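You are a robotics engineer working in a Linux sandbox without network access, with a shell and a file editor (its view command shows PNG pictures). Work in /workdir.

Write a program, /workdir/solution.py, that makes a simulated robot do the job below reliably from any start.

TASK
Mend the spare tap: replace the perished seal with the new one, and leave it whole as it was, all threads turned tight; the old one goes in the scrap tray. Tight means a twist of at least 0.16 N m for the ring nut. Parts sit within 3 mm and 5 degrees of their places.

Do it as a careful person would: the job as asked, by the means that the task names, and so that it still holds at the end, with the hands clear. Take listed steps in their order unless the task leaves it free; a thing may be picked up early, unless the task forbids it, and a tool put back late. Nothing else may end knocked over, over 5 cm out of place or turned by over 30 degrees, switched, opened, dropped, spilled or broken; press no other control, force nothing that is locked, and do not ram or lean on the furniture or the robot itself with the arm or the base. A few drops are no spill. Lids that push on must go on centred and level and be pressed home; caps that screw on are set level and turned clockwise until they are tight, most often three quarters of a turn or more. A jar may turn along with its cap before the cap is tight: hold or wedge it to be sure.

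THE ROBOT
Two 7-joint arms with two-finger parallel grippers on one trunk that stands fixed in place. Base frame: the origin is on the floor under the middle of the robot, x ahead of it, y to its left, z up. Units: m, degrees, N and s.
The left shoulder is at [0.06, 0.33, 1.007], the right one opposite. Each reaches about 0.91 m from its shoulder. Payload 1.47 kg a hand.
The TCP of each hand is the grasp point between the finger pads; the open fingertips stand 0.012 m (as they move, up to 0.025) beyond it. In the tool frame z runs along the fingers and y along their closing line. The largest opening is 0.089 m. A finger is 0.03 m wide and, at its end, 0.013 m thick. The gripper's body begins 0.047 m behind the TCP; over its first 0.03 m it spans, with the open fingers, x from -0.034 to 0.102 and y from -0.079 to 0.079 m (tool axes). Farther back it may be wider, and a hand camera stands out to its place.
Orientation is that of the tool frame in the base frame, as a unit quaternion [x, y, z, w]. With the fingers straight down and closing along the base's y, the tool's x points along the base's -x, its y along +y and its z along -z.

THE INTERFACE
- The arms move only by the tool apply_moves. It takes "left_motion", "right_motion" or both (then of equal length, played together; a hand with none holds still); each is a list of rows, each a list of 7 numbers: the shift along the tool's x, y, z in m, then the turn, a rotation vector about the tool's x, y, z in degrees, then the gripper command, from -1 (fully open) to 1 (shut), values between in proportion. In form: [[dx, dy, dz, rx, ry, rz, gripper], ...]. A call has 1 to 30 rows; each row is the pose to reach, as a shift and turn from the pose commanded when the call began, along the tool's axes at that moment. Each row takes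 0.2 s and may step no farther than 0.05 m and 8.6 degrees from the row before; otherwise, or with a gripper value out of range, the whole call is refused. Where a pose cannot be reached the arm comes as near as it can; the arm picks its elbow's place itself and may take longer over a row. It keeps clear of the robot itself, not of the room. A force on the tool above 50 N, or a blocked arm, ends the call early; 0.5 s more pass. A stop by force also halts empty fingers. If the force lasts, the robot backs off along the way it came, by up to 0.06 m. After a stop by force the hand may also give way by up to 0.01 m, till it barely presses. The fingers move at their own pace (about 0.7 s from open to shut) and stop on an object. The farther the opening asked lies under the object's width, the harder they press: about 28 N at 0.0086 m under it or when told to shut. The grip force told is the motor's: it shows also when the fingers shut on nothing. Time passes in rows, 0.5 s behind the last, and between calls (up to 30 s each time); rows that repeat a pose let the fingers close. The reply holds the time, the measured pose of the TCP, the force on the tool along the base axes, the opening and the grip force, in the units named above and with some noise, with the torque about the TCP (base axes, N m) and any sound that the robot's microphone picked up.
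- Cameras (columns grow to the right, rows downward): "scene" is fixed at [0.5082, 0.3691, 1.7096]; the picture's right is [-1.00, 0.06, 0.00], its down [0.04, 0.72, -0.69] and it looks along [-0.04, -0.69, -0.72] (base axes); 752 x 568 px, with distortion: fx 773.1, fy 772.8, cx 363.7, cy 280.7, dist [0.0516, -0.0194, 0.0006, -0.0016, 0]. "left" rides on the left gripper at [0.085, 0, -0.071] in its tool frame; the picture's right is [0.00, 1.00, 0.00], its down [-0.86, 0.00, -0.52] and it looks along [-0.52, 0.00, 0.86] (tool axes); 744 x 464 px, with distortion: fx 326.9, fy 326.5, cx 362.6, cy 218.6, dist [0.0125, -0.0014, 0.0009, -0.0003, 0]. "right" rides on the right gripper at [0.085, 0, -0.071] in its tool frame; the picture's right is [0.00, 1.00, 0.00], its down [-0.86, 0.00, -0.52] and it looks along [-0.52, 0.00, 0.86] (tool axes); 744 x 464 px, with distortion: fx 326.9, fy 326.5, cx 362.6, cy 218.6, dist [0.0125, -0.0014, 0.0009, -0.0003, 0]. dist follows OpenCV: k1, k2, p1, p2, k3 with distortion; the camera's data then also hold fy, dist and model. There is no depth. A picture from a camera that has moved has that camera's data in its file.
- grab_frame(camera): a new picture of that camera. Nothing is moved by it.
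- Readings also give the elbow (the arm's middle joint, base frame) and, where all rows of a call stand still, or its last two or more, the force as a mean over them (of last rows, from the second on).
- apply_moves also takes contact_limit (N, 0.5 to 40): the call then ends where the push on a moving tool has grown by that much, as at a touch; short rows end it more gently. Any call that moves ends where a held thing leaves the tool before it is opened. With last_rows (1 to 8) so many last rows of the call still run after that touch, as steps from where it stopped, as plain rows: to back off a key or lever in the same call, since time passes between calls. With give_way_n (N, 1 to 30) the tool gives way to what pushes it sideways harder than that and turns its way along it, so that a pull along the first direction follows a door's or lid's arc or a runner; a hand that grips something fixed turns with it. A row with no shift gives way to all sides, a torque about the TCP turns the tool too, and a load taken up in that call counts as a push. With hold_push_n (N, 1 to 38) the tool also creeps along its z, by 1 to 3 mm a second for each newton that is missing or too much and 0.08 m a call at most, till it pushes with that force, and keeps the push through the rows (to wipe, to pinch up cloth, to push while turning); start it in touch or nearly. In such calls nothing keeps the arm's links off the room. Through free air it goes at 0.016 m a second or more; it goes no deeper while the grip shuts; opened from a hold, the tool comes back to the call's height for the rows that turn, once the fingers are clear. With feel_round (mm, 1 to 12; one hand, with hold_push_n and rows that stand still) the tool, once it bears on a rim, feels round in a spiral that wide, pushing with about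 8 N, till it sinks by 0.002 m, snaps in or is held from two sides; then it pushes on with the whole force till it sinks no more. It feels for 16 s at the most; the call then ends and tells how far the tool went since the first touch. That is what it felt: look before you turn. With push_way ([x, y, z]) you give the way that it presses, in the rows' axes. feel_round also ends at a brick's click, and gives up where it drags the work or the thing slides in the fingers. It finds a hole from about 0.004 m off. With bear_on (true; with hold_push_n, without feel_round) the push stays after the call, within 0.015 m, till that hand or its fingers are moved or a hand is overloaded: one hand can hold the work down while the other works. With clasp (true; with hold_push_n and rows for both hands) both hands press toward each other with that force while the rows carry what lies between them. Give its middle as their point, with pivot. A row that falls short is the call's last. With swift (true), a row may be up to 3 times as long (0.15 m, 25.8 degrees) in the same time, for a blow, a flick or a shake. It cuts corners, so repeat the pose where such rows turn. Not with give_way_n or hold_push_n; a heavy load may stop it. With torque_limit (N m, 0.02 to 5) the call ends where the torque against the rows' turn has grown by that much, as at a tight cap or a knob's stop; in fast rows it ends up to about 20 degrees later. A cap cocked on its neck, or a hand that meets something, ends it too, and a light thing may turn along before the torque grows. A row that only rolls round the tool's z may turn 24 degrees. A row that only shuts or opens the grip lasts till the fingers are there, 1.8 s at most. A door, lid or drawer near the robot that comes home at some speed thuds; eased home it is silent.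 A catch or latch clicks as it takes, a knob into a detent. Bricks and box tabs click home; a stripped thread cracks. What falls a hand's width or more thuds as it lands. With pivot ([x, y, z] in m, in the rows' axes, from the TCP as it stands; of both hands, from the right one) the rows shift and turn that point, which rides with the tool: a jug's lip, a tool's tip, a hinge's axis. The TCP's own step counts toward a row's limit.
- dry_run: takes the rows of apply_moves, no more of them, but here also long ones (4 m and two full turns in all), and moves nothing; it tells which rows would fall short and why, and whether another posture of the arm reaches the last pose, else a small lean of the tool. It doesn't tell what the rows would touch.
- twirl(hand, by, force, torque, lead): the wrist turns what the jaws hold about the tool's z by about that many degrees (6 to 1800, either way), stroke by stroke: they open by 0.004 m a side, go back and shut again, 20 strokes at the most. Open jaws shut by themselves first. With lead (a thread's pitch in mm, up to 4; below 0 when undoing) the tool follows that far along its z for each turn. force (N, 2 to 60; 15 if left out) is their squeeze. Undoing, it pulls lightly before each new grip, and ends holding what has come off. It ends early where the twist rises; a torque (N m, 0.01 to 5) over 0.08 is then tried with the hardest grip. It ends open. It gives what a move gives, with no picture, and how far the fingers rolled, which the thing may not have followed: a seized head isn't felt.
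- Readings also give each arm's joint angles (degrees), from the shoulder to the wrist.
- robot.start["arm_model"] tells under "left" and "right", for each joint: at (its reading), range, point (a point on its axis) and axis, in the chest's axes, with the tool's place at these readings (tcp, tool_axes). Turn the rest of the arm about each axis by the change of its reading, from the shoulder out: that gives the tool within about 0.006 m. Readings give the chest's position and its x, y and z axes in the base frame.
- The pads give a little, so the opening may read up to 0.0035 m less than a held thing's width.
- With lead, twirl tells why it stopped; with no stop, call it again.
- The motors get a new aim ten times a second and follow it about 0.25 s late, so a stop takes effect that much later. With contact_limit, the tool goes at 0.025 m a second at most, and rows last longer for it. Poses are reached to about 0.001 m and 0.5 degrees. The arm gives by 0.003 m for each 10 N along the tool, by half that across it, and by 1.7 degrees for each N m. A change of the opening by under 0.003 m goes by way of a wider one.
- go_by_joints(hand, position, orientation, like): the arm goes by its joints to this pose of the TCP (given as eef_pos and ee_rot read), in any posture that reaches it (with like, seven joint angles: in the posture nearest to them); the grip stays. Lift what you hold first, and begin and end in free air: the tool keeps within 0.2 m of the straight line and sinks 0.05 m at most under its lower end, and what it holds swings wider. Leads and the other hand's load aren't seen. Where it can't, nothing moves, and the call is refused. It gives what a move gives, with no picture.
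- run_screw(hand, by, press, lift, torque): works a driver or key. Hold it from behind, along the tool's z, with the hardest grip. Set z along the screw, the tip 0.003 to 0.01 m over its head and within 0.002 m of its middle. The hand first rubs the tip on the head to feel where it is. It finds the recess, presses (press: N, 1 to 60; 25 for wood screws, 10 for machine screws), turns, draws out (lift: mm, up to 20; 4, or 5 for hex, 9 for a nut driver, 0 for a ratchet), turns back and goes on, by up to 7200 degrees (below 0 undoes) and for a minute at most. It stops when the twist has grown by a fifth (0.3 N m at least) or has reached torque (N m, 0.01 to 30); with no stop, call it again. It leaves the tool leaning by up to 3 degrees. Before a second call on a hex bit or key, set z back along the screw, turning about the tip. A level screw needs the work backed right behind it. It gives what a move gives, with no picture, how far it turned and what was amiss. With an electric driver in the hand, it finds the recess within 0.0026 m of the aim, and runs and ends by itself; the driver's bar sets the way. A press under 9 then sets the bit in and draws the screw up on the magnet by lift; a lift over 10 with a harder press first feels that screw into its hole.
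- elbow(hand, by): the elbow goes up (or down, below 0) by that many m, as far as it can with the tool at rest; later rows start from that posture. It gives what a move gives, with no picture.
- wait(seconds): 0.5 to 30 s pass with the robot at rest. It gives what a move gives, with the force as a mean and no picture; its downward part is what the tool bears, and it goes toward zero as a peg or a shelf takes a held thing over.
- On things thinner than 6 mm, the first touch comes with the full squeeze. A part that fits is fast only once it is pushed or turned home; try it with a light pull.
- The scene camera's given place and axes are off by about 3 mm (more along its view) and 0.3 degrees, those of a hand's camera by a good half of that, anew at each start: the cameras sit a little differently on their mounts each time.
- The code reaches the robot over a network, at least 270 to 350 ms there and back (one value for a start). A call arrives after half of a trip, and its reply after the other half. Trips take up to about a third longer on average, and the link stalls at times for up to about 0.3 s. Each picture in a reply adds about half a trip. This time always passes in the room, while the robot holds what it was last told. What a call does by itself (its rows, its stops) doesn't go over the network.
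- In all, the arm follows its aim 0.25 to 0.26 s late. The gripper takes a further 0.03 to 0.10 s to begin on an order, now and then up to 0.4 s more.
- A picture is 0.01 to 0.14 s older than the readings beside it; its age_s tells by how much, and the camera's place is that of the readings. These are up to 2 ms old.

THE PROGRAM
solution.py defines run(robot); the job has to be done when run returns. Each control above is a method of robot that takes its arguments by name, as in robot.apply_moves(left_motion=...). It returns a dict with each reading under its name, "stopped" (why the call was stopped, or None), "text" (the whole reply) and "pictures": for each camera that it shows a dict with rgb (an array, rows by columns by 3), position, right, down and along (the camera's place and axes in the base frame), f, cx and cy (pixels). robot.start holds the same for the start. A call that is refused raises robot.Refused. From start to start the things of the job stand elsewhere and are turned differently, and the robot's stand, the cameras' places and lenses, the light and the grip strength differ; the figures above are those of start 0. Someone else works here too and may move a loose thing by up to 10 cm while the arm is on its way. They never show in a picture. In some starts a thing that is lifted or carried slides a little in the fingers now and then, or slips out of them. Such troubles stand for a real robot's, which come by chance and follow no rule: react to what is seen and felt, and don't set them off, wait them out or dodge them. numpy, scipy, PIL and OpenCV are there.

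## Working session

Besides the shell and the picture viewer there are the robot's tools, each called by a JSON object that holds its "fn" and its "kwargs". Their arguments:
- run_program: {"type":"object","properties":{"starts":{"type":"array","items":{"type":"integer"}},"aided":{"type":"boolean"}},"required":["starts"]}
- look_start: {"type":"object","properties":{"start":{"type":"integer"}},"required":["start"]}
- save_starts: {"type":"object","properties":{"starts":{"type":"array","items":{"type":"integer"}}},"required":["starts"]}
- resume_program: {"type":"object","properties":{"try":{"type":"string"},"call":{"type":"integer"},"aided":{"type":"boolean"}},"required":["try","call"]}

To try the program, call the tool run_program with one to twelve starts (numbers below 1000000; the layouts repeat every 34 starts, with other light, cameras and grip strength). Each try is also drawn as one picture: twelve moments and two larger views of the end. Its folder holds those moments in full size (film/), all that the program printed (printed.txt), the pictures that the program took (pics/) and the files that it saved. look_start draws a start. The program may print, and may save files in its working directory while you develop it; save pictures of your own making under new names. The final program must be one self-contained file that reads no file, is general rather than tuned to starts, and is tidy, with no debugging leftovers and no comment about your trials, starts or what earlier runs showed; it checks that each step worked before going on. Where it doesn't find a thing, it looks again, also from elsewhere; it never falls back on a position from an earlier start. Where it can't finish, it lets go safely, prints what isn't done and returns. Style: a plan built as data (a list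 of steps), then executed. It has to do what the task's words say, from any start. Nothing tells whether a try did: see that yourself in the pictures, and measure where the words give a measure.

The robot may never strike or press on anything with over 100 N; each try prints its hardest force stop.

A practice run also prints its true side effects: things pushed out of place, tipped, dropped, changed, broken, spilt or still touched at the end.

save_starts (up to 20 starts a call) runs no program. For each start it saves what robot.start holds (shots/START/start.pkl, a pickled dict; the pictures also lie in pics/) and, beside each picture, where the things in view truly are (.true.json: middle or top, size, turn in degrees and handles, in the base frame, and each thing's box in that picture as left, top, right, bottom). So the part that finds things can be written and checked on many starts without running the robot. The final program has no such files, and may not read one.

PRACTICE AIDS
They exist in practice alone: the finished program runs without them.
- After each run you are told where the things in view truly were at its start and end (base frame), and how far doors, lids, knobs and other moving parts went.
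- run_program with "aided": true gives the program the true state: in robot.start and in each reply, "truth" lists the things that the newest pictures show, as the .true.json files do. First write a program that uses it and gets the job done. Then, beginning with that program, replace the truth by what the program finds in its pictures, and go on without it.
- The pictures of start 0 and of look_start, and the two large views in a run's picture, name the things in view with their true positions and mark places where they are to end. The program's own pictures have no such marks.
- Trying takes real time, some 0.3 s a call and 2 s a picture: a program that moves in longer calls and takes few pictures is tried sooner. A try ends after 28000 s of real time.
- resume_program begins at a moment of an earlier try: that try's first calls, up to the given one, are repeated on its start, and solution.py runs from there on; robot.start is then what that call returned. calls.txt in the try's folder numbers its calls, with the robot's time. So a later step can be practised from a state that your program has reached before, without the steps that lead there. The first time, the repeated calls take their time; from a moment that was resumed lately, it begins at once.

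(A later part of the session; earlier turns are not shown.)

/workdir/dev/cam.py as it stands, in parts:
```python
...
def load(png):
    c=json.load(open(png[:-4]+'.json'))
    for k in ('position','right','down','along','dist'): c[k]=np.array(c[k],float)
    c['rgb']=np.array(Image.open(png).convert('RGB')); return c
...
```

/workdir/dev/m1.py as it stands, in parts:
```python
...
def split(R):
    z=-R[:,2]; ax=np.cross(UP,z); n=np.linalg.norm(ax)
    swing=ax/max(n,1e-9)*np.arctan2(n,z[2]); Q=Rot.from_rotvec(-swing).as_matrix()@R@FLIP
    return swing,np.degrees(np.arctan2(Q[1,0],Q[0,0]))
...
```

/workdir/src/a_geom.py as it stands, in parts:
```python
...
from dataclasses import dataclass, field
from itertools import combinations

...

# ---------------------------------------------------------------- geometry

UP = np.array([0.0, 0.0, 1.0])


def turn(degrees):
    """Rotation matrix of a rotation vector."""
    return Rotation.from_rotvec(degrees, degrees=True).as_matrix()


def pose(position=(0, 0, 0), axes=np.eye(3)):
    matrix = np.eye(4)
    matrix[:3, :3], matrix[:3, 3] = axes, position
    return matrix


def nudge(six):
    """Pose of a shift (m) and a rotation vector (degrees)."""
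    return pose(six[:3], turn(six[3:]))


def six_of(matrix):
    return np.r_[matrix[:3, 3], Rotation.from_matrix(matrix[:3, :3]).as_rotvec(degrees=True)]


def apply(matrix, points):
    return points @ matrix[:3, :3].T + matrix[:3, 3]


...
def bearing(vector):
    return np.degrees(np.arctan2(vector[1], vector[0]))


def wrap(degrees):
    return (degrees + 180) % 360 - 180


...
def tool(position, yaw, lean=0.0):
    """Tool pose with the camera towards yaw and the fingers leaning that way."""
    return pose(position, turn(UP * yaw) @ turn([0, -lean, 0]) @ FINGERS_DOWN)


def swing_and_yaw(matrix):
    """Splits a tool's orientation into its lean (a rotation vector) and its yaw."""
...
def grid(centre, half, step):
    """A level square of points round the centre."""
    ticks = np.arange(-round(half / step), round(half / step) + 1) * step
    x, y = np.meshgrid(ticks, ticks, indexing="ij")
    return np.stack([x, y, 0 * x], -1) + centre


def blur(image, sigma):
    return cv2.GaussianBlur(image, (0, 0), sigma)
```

View /tmp/m.png

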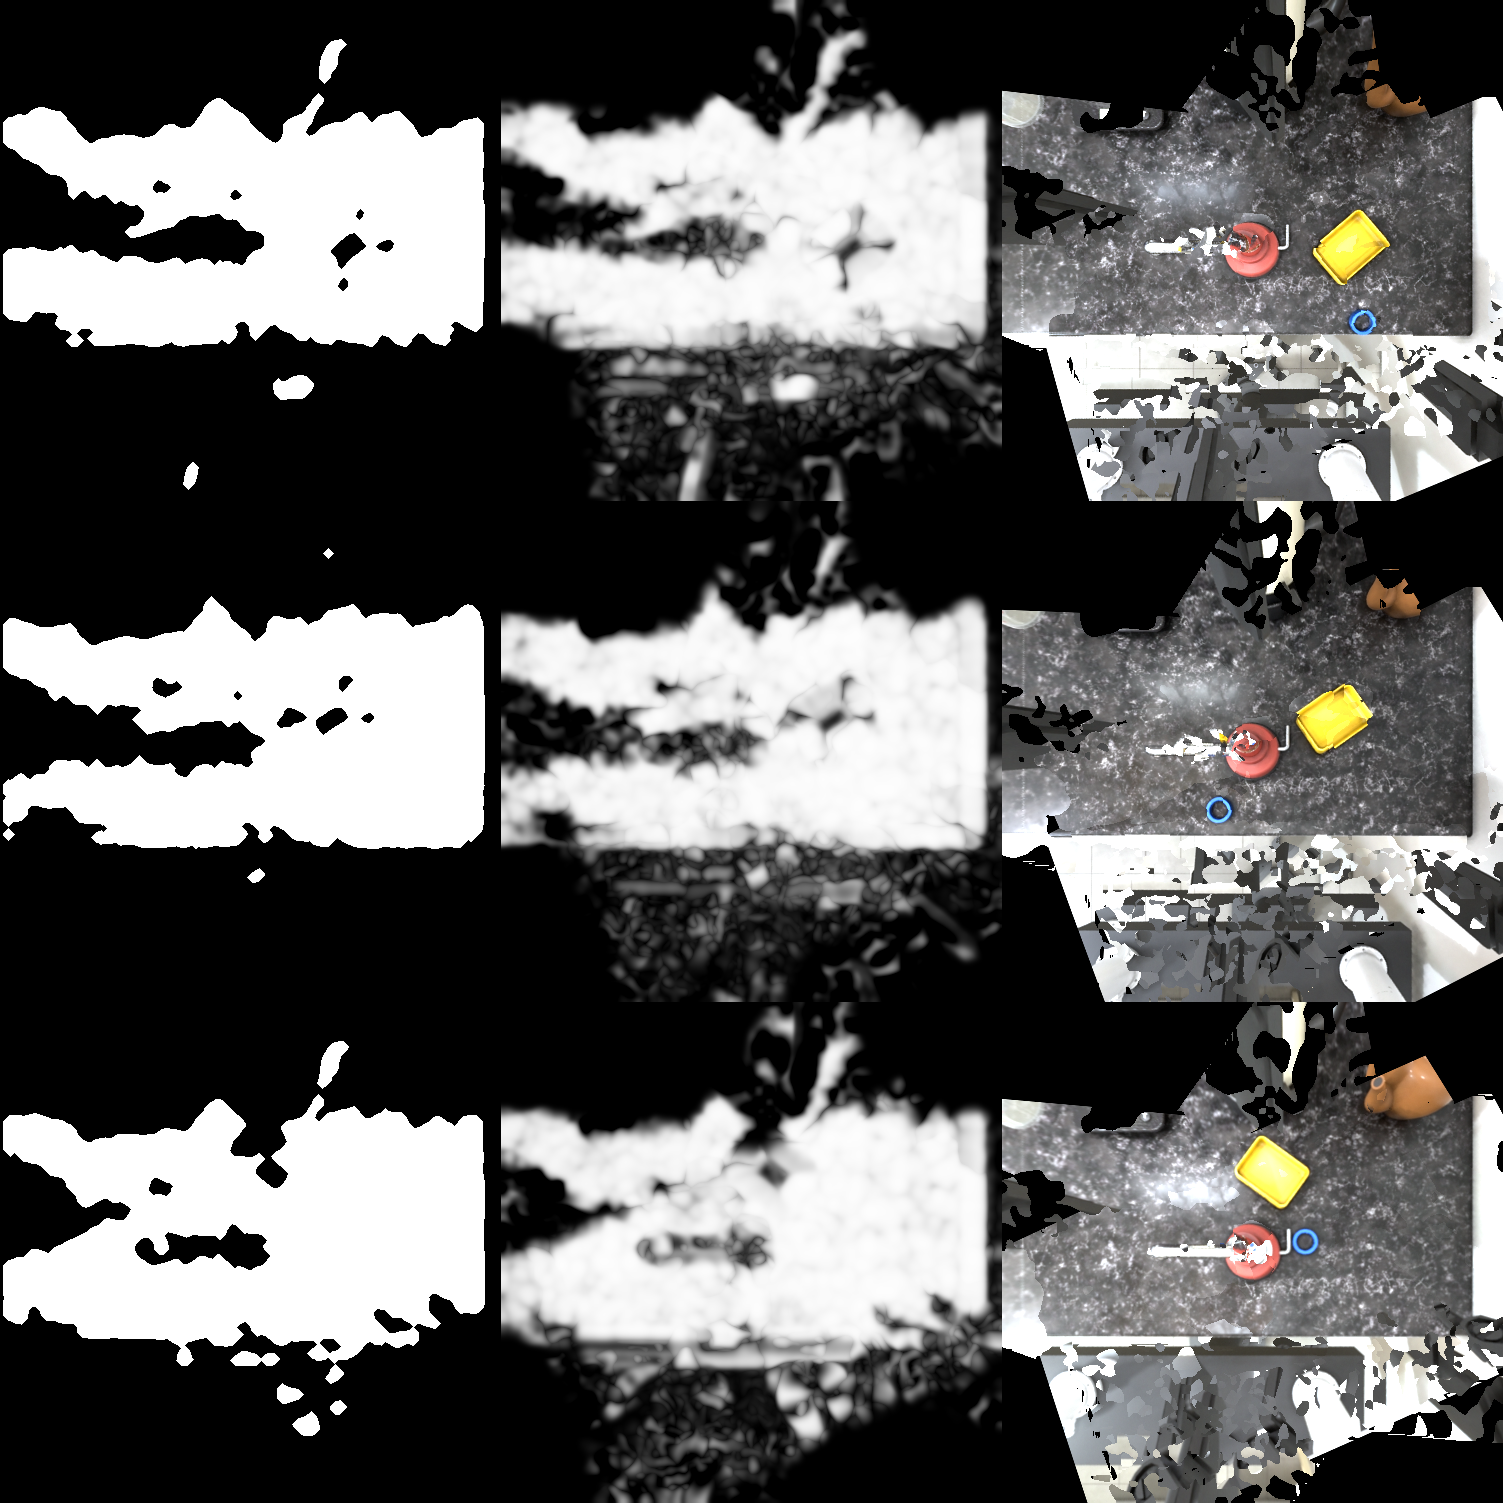

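```bash
cd /workdir && cat > src/b_view.py <<'E'
# ---------------------------------------------------------------- pictures

class View:
    """A white-balanced picture with the camera that took it."""

    def __init__(self, picture, mount=np.eye(4)):
        axes = np.transpose([picture["right"], picture["down"], picture["along"]])
        self.given = pose(picture["position"], axes)
        self.pose = self.given @ mount
        self.focal = np.array([picture["f"], picture["fy"]])
        self.middle = np.array([picture["cx"], picture["cy"]])
        self.dist = picture["dist"]
        rgb = picture["rgb"].astype(np.float32)
        light = rgb.mean(2, keepdims=True)
        exposed = (light[..., 0] > 25) & (light[..., 0] < 235)
        self.rgb = rgb / np.median((rgb / (light + 1e-3))[exposed], 0)
        self.shade = np.log(self.rgb.mean(2) + 15)

    def project(self, points):
        local = (points - self.pose[:3, 3]) @ self.pose[:3, :3]
        x, y = np.moveaxis(local[..., :2] / np.maximum(local[..., 2:], 1e-3), -1, 0)
        k1, k2, p1, p2, _ = self.dist
        r = np.minimum(x * x + y * y, 3)
        gain = 1 + k1 * r + k2 * r * r + 2 * p1 * y + 2 * p2 * x
        return np.stack([x * gain + p2 * r, y * gain + p1 * r], -1) * self.focal + self.middle

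    def sample(self, image, points, outside=0.0):
        """The image's values where a two-dimensional array of points shows."""
        pixels = self.project(points).astype(np.float32)
        return cv2.remap(image, pixels, None, cv2.INTER_LINEAR, borderValue=[outside] * 3)

    def texture(self, points):
        """The fine grain on a grid of points, with strong edges damped."""
        flat = self.sample(self.shade, points, np.nan)
        return np.tanh(np.nan_to_num(blur(flat, 0.8) - blur(flat, 3)) / 0.08)

    def tint(self, colour):
        """How much each pixel is of that colour, from 0 to 1."""
        r, g, b = cv2.split(blur(self.rgb, 0.7))
        if colour == "red":
            amount = np.minimum((r - g) / (r + 20) - 0.2, 0.6 - 1.6 * (g - b) / (abs(r - b) + 10)) / 0.25
        elif colour == "blue":
            amount = ((b - r) / (b + 20) - 0.15) / 0.3
        else:
            amount = np.minimum((g - b) / (g + 20) - 0.2, (g - 0.55 * r) / (r + 20) * 3) / 0.3
        return np.clip(amount, 0, 1)


def likeness(first, second):
    """Local correlation of two textures."""
    spread = (blur(first * first, 4) + 0.01) * (blur(second * second, 4) + 0.01)
    return blur(first * second, 4) / np.sqrt(spread)


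def find_stand(views, radius=0.053):
    """Where most views agree on the red stand of the tap, or None."""
    step, best, where = 0.005, 1.15, None
    size = 2 * round(radius / step) - 1
    disc = cv2.getStructuringElement(cv2.MORPH_ELLIPSE, (size, size)).astype(np.float32)
    reds = [view.tint("red") for view in views]
    for height in np.arange(0.6, 1.15, 0.01):
        points = grid([0.55, 0, height], 0.65, step)
        shares = [cv2.filter2D(view.sample(red, points), -1, disc / disc.sum()) for view, red in zip(views, reds)]
        votes = np.sqrt(np.maximum(shares, 0)).sum(0)
        if votes.max() > best:
            best, where = votes.max(), points.reshape(-1, 3)[votes.argmax()]
    return where


def texture_matches(views, centre, step, reach, half=14):
    """Pairs of (view, ray) that meet on the same speck of the worktop."""
    points = grid(centre, 0.26, step)
    flats = [view.texture(points) for view in views]
    wide = half + reach
    spots = range(wide, len(points) - wide, 2 * half)
    for (a, b), i, j in product(combinations(range(len(views)), 2), spots, spots):
        patch = flats[a][i - half:i + half + 1, j - half:j + half + 1]
        if not patch.all():
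            continue
        window = flats[b][i - wide:i + wide + 1, j - wide:j + wide + 1]
        score = cv2.matchTemplate(window, patch, cv2.TM_CCOEFF_NORMED)
        u, v = np.unravel_index(score.argmax(), score.shape)
        if score[u, v] > 0.65 and 0 < min(u, v) and max(u, v) < 2 * reach:
            low, top, high = np.transpose([score[u - 1:u + 2, v], score[u, v - 1:v + 2]])
            shift = np.array([u, v]) - reach + (low - high) / (2 * (low + high - 2 * top))
            ends = (views[a], points[i, j]), (views[b], points[i, j] + np.r_[shift, 0] * step)
            yield [(view.given, apply(np.linalg.inv(view.pose), point)) for view, point in ends]


def calibrate(views, centre):
    """The hand camera's error on its mount and the worktop's height."""
    unknown = np.r_[np.zeros(6), centre[2]]
    for step, reach in (0.002, 12), (0.0012, 4):
        matches = list(texture_matches(views, np.r_[centre[:2], unknown[6]], step, reach))
        if len(matches) < 25:
            raise Setback("the pictures of the worktop do not agree")
        given, rays = (np.array([[end[k] for end in match] for match in matches]) for k in (0, 1))

        def gaps(x):
            cameras = given @ nudge(x[:6])
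            ways = np.einsum("nkij,nkj->nki", cameras[..., :3, :3], rays)
            hits = cameras[..., :3, 3] + ways * ((x[6] - cameras[..., 2, 3]) / ways[..., 2])[..., None]
            return np.r_[(hits[:, 0] - hits[:, 1])[:, :2].ravel() / 0.0004, x[:3] / 0.002, x[3:6] / 0.3]

        for loss in "soft_l1", "cauchy":
            unknown = least_squares(gaps, unknown, loss=loss, x_scale=[1e-3] * 3 + [0.2] * 3 + [1e-3]).x
        for view in views:
            view.pose = view.given @ nudge(unknown[:6])
    return nudge(unknown[:6]), unknown[6]


class Worktop:
    """A map of the bare worktop: the places whose grain two views agree on."""

    STEP = 0.002

    def __init__(self, views, centre):
        self.points = grid(centre, 0.5, self.STEP)
        grains = [view.texture(self.points) for view in views]
        pairs = list(combinations(range(len(views)), 2))
        agreement = np.array([likeness(grains[a], grains[b]) for a, b in pairs])
        means = np.array([(grains[a] + grains[b]) / 2 for a, b in pairs])
        self.grain = np.take_along_axis(means, agreement.argmax(0)[None], 0)[0]
        bare = ndimage.binary_closing(agreement.max(0) > 0.65, iterations=3)
        self.bare = ndimage.binary_opening(bare, iterations=5)
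        self.footing = self.headroom = None

    def read(self, layer, points):
        cells = np.rint((points[..., :2] - self.points[0, 0, :2]) / self.STEP).astype(int)
        return layer[tuple(np.moveaxis(cells.clip(0, len(layer) - 1), -1, 0))]

    def complete(self, columns, shoulder):
        """Counts in what known things hide; the air before the worktop's edge is free for the hand."""
        known = self.bare.copy()
        for x, y, radius, _ in columns:
            known |= np.hypot(self.points[..., 0] - x, self.points[..., 1] - y) < radius + 0.03
        pieces, _ = ndimage.label(ndimage.binary_closing(known, iterations=5))
        middle = len(known) // 2
        known = pieces == pieces[middle, middle]
        outward = (self.points - shoulder) * [1, 1, 0]
        distance = np.linalg.norm(outward, axis=-1)
        before = np.any([self.read(known, shoulder + outward * k) for k in np.arange(1, 4, 0.15)], 0)
        free = known | (before & (distance < distance[middle, middle]))
        self.footing = ndimage.distance_transform_edt(known) * self.STEP
        self.headroom = (ndimage.distance_transform_edt(free) - ndimage.distance_transform_edt(~free)) * self.STEP


E
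sed -i 's/from itertools import combinations/from itertools import combinations, product/' src/a_geom.py
python3 - <<'E'
s=open('/workdir/src/a_geom.py').read()
s=s.replace('''

# ---------------------------------------------------------------- geometry
''','''

class Setback(Exception):
    """A step went wrong in a way that another go may mend."""


# ---------------------------------------------------------------- geometry
''')
open('/workdir/src/a_geom.py','w').write(s)
E
cat > src/d_arm.py <<'E'
# ---------------------------------------------------------------- the arm

WIDEST = 0.089


def fingertip(opening):
    """How far the fingertips stand beyond the TCP; they swing on links of 55 mm."""
    return np.sqrt(0.055 ** 2 - (opening / 2 - 0.009) ** 2) - 0.030


def hand_points(opening):
    """Points that fill the hand, in the tool frame."""
    gap = opening / 2
    halves = [
        ((-0.015, 0.015), (gap, gap + 0.013), (-0.015, fingertip(opening))),
        ((-0.018, 0.018), (gap, gap + 0.032), (-0.047, -0.018)),
        ((-0.034, 0.034), (0, 0.06 + 0.2 * opening), (-0.13, -0.047)),
        ((0.073, 0.112), (0, 0.022), (-0.10, -0.06)),
        ((-0.065, 0.08), (0, 0.03), (-0.13, -0.087)),
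        ((-0.05, 0.05), (0, 0.05), (-0.22, -0.13)),
    ]
    points = []
    for box in halves:
        spacing = 0.014 if box[2][1] > -0.08 else 0.03
        ticks = [np.linspace(low, high, int(np.ceil((high - low) / spacing)) + 1) for low, high in box]
        points += [point for point in product(*ticks) if any(v in ends for v, ends in zip(point, box))]
    return np.r_[points, np.multiply(points, [1, -1, 1])]


class Arm:
    """One arm. It keeps track of the commanded pose, from which all rows count."""

    ROLL_LIMIT = 168

    def __init__(self, robot, side):
        self.robot, self.side, self.reply = robot, side, robot.start
        model = robot.start["arm_model"][side]
        chest = pose(robot.start["chest position"], np.transpose(robot.start["chest axes"]))
        self.shoulder = apply(chest, np.array(model["point"][1]))
        self.hand_sign = 1 if side == "right" else -1
        self.aim = self.measured
        self.command = -1.0
        self.camera = np.linalg.inv(self.measured) @ View(robot.start["pictures"][side]).given
        self.mount = np.eye(4)

    def reading(self, name):
        return np.array(self.reply[f"{self.side}_{name}"])

    @property
    def measured(self):
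        return pose(self.reading("eef_pos"), Rotation.from_quat(self.reading("ee_rot")).as_matrix())

    @property
    def opening(self):
        return float(self.reading("opening"))

    @property
    def force(self):
        return self.reading("mean force" if f"{self.side}_mean force" in self.reply else "force")

    @property
    def wrist_roll(self):
        """The last joint's angle, clockwise from above."""
        return self.hand_sign * self.reading("joint angles")[6]

    def heard(self, sound):
        return any(sound in line for line in self.reply["text"].splitlines() if "heard" in line)

    def azimuth(self, position):
        return bearing(position - self.shoulder)

    def twist(self, target):
        """The hand's yaw against the plane of the arm, which the last joint has to supply."""
        return wrap(swing_and_yaw(target)[1] - self.azimuth(target[:3, 3]))

    def reaches(self, target):
        along = target[:3, 2]
        flange = target[:3, 3] - 0.247 * along - self.shoulder
        axial = flange @ along
        wrist = np.hypot(axial, np.linalg.norm(flange - axial * along) - 0.076)
        return 0.2 < wrist < 0.636 and np.hypot(*flange[:2]) > 0.24 and abs(self.twist(target)) < self.ROLL_LIMIT

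    def look(self):
        """A picture from the hand's camera, with the hand's pose at that moment."""
        view = View(self.robot.grab_frame(camera=self.side)["pictures"][self.side], self.mount)
        view.hand = view.given @ np.linalg.inv(self.camera)
        return view

    def send(self, rows, **options):
        """Plays rows; tells whether a limit given in the options ended them."""
        motion = [[float(value) for value in (*row, self.command)] for row in rows]
        self.reply = self.robot.apply_moves(**{f"{self.side}_motion": motion}, **options)
        stopped = self.reply["stopped"]
        self.aim = self.aim @ nudge(rows[-1])
        error = six_of(np.linalg.inv(self.aim) @ self.measured)
        astray = np.linalg.norm(error[:3]) > 0.006 or np.linalg.norm(error[3:]) > 3
        if stopped or astray or "hold_push_n" in options:
            self.aim = self.measured
        elif len(rows) > 2 and np.allclose(rows[-1], rows[-3]) and np.linalg.norm(self.force) < 3:
            self.aim = self.aim @ nudge(0.4 * error)
        if (stopped or astray) and not options:
            raise Setback(stopped or "the arm fell short")
        return bool(stopped)

    def between(self, start, end, pace):
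        """Poses from start to end, turning the way that the last joint allows."""
        (swing, yaw), (last_swing, _) = swing_and_yaw(start), swing_and_yaw(end)
        way = end[:3, 3] - start[:3, 3]
        by = self.twist(end) - self.twist(start) + self.azimuth(end[:3, 3]) - self.azimuth(start[:3, 3])
        count = int(max(np.linalg.norm(way) / pace, (abs(by) + np.linalg.norm(last_swing - swing)) / 8)) + 1
        return [pose(start[:3, 3] + t * way, turn(swing + t * (last_swing - swing))) @ tool(0, yaw + t * by)
                for t in np.arange(1, count + 1) / count]

    def move(self, *targets, pace=0.03, rest=2, **options):
        poses = [self.aim]
        for target in targets:
            poses += self.between(poses[-1], target, pace)
        poses = poses[1:] + poses[-1:] * rest
        while poses:
            rows = [six_of(np.linalg.inv(self.aim) @ each) for each in poses[:30]]
            rows = list(takewhile(lambda row: np.linalg.norm(row[3:]) < 165, rows))
            if self.send(rows, **options):
                return True
            poses = poses[len(rows):]
        return False

    def feel(self, target, limit):
        """Moves gently; tells whether something stopped the hand."""
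        return self.move(target, pace=0.004, contact_limit=limit)

    def roll(self, degrees, advance=0.0, pace=23, **options):
        """Turns clockwise about the tool's axis while advancing along it."""
        count = int(abs(degrees) / pace) + 1
        shares = [*np.arange(1, count + 1) / count, 1, 1]
        return self.send([np.array([0, 0, advance, 0, 0, degrees]) * share for share in shares], **options)

    def set_opening(self, opening):
        self.command = float(np.clip(1 - 2 * opening / WIDEST, -1, 1))
        self.send([np.zeros(6)])

    def unfold(self, target):
        """Goes to a pose with the elbow up and the last joint mid-range."""
        like = [self.hand_sign * self.azimuth(target[:3, 3]), -10, 0, 80, 0, 90, 0]
        orientation = Rotation.from_matrix(target[:3, :3]).as_quat()
        self.reply = self.robot.go_by_joints(hand=self.side, position=target[:3, 3].tolist(),
                                             orientation=orientation.tolist(), like=[float(q) for q in like])
        self.aim = self.measured


E
sed -i 's/from itertools import combinations, product/from itertools import combinations, product, takewhile/' src/a_geom.py
grep -h "stopped\|STOP" runs/011_start34/printed.txt | cut -c1-20 | head -3; grep -o "stopped.*" runs/011_start34/printed.txt | sort | uniq -c | sort -rn | head; python3 - <<'E'
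import pickle,numpy as np
for s in (0,1,2,3,24,25):
    d=pickle.load(open(f'/workdir/shots/{s}/start.pkl','rb')); print(s,d['left_eef_pos'],d['right_eef_pos'],d['left_joint angles'],d['right_joint angles'],d['arm_model']['left']['axis'][6],d['arm_model']['left']['axis'][0])
E
```

```text
[48.1] go p [ 0.5495
[84.0] go p [ 0.4   
[225.5] go p [ 0.611
      3 stopped in row 8 (right hand): the force on the tool changed by as much as was asked; the commanded pose now l
      2 stopped in row 3 (right hand): the force on the tool passed its limit at 50 N (the readings are from after the
      2 stopped in row 3 (right hand): the force on the tool changed by as much as was asked; the commanded pose now l
      2 stopped in row 2 (right hand): the force on the tool changed by as much as was asked; the commanded pose now l
      1 stopped in row 9 (right hand): the force on the tool changed by as much as was asked; the commanded pose now l
      1 stopped in row 6 (right hand): the force on the tool changed by as much as was asked; the commanded pose now l
      1 stopped in row 5 (right hand): the force on the tool changed by as much as was asked; the commanded pose now l
      1 stopped in row 4 (right hand): the torque grew by the amount asked; the commanded pose is now the measured one
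      1 stopped in row 4 (right hand): the force on the tool passed its limit at 52 N (the readings are from after the
      1 stopped in row 4 (right hand): the force on the tool passed its limit at 50 N (the readings are from after the
0 [0.3205, 0.0042, 1.2416] [0.2621, -0.3813, 1.2415] [40.4, -1.7, 10.6, 72.3, 0.3, 109.4, -128.9] [-66.2, -44.7, 19.6, 101.5, 15.9, 120.6, 136.2] [-0.0001, 0.0, 1.0] [0.0, 0.0, -1.0]
1 [0.3141, 0.0633, 1.2414] [0.2664, -0.1785, 1.3025] [38.1, -11.6, 6.6, 82.7, 1.4, 108.8, -135.0] [51.1, -23.2, -8.1, 79.7, -3.8, 123.2, -138.4] [0.0, 0.0, 1.0] [0.0, 0.0, -1.0]
2 [0.32, -0.0133, 1.2414] [0.2344, -0.2186, 1.3366] [43.1, 1.3, 10.0, 68.8, -0.3, 109.9, -127.0] [56.6, -24.9, -10.7, 71.7, -6.1, 132.6, -137.3] [-0.0004, -0.0001, 1.0] [0.0, 0.0, -1.0]
3 [0.3115, 0.0744, 1.2714] [0.2634, -0.1822, 1.3181] [38.4, -9.5, 5.7, 74.7, 1.0, 114.7, -135.6] [52.6, -21.2, -9.1, 74.3, -4.1, 126.5, -138.4] [0.0001, 0.0, 1.0] [0.0, 0.0, -1.0]
24 [0.269, 0.2841, 1.2811] [0.3194, -0.0248, 1.2416] [68.0, -38.8, -21.2, 89.6, -16.3, 126.1, -138.6] [40.3, -5.2, 8.4, 76.1, 0.8, 109.0, -131.1] [0.0001, 0.0005, 1.0] [0.0, 0.0, -1.0]
25 [0.4612, 0.036, 1.2416] [0.2194, -0.2333, 1.3366] [31.2, 20.7, 8.9, 42.2, -3.6, 117.3, -142.1] [57.9, -28.0, -10.5, 73.3, -6.8, 134.0, -136.1] [-0.0004, -0.0001, 1.0] [0.0, 0.0, -1.0]
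```

```bash
cd /workdir && grep -rhoE "stopped in row[^\"]{0,400}" runs/ --include=*.txt | sed -E 's/row [0-9]+/row N/' | awk '{print length($0), $0}' | sort -rn | cut -c1-420 | uniq | head -6; ls runs/011_start34; grep -n "stopped" runs/011_start34/calls.txt | head -5 | cut -c1-400
```

```text
163 stopped in row N (right hand): the force on the tool changed by as much as was asked; the commanded pose now lies on the row's line, as far along as the tool got [
161 stopped in row N (right hand): the force on the tool changed by as much as was asked; the commanded pose now lies on the row's line, as far along as the tool got
110 stopped in row N (right hand): the torque grew by the amount asked; the commanded pose is now the measured one
110 stopped in row N (right hand): the force on the tool passed its limit at 74 N (the readings are from after the
110 stopped in row N (right hand): the force on the tool passed its limit at 66 N (the readings are from after the
110 stopped in row N (right hand): the force on the tool passed its limit at 60 N (the readings are from after the
calls.txt
film
film.png
pics
printed.txt
solution.py
```

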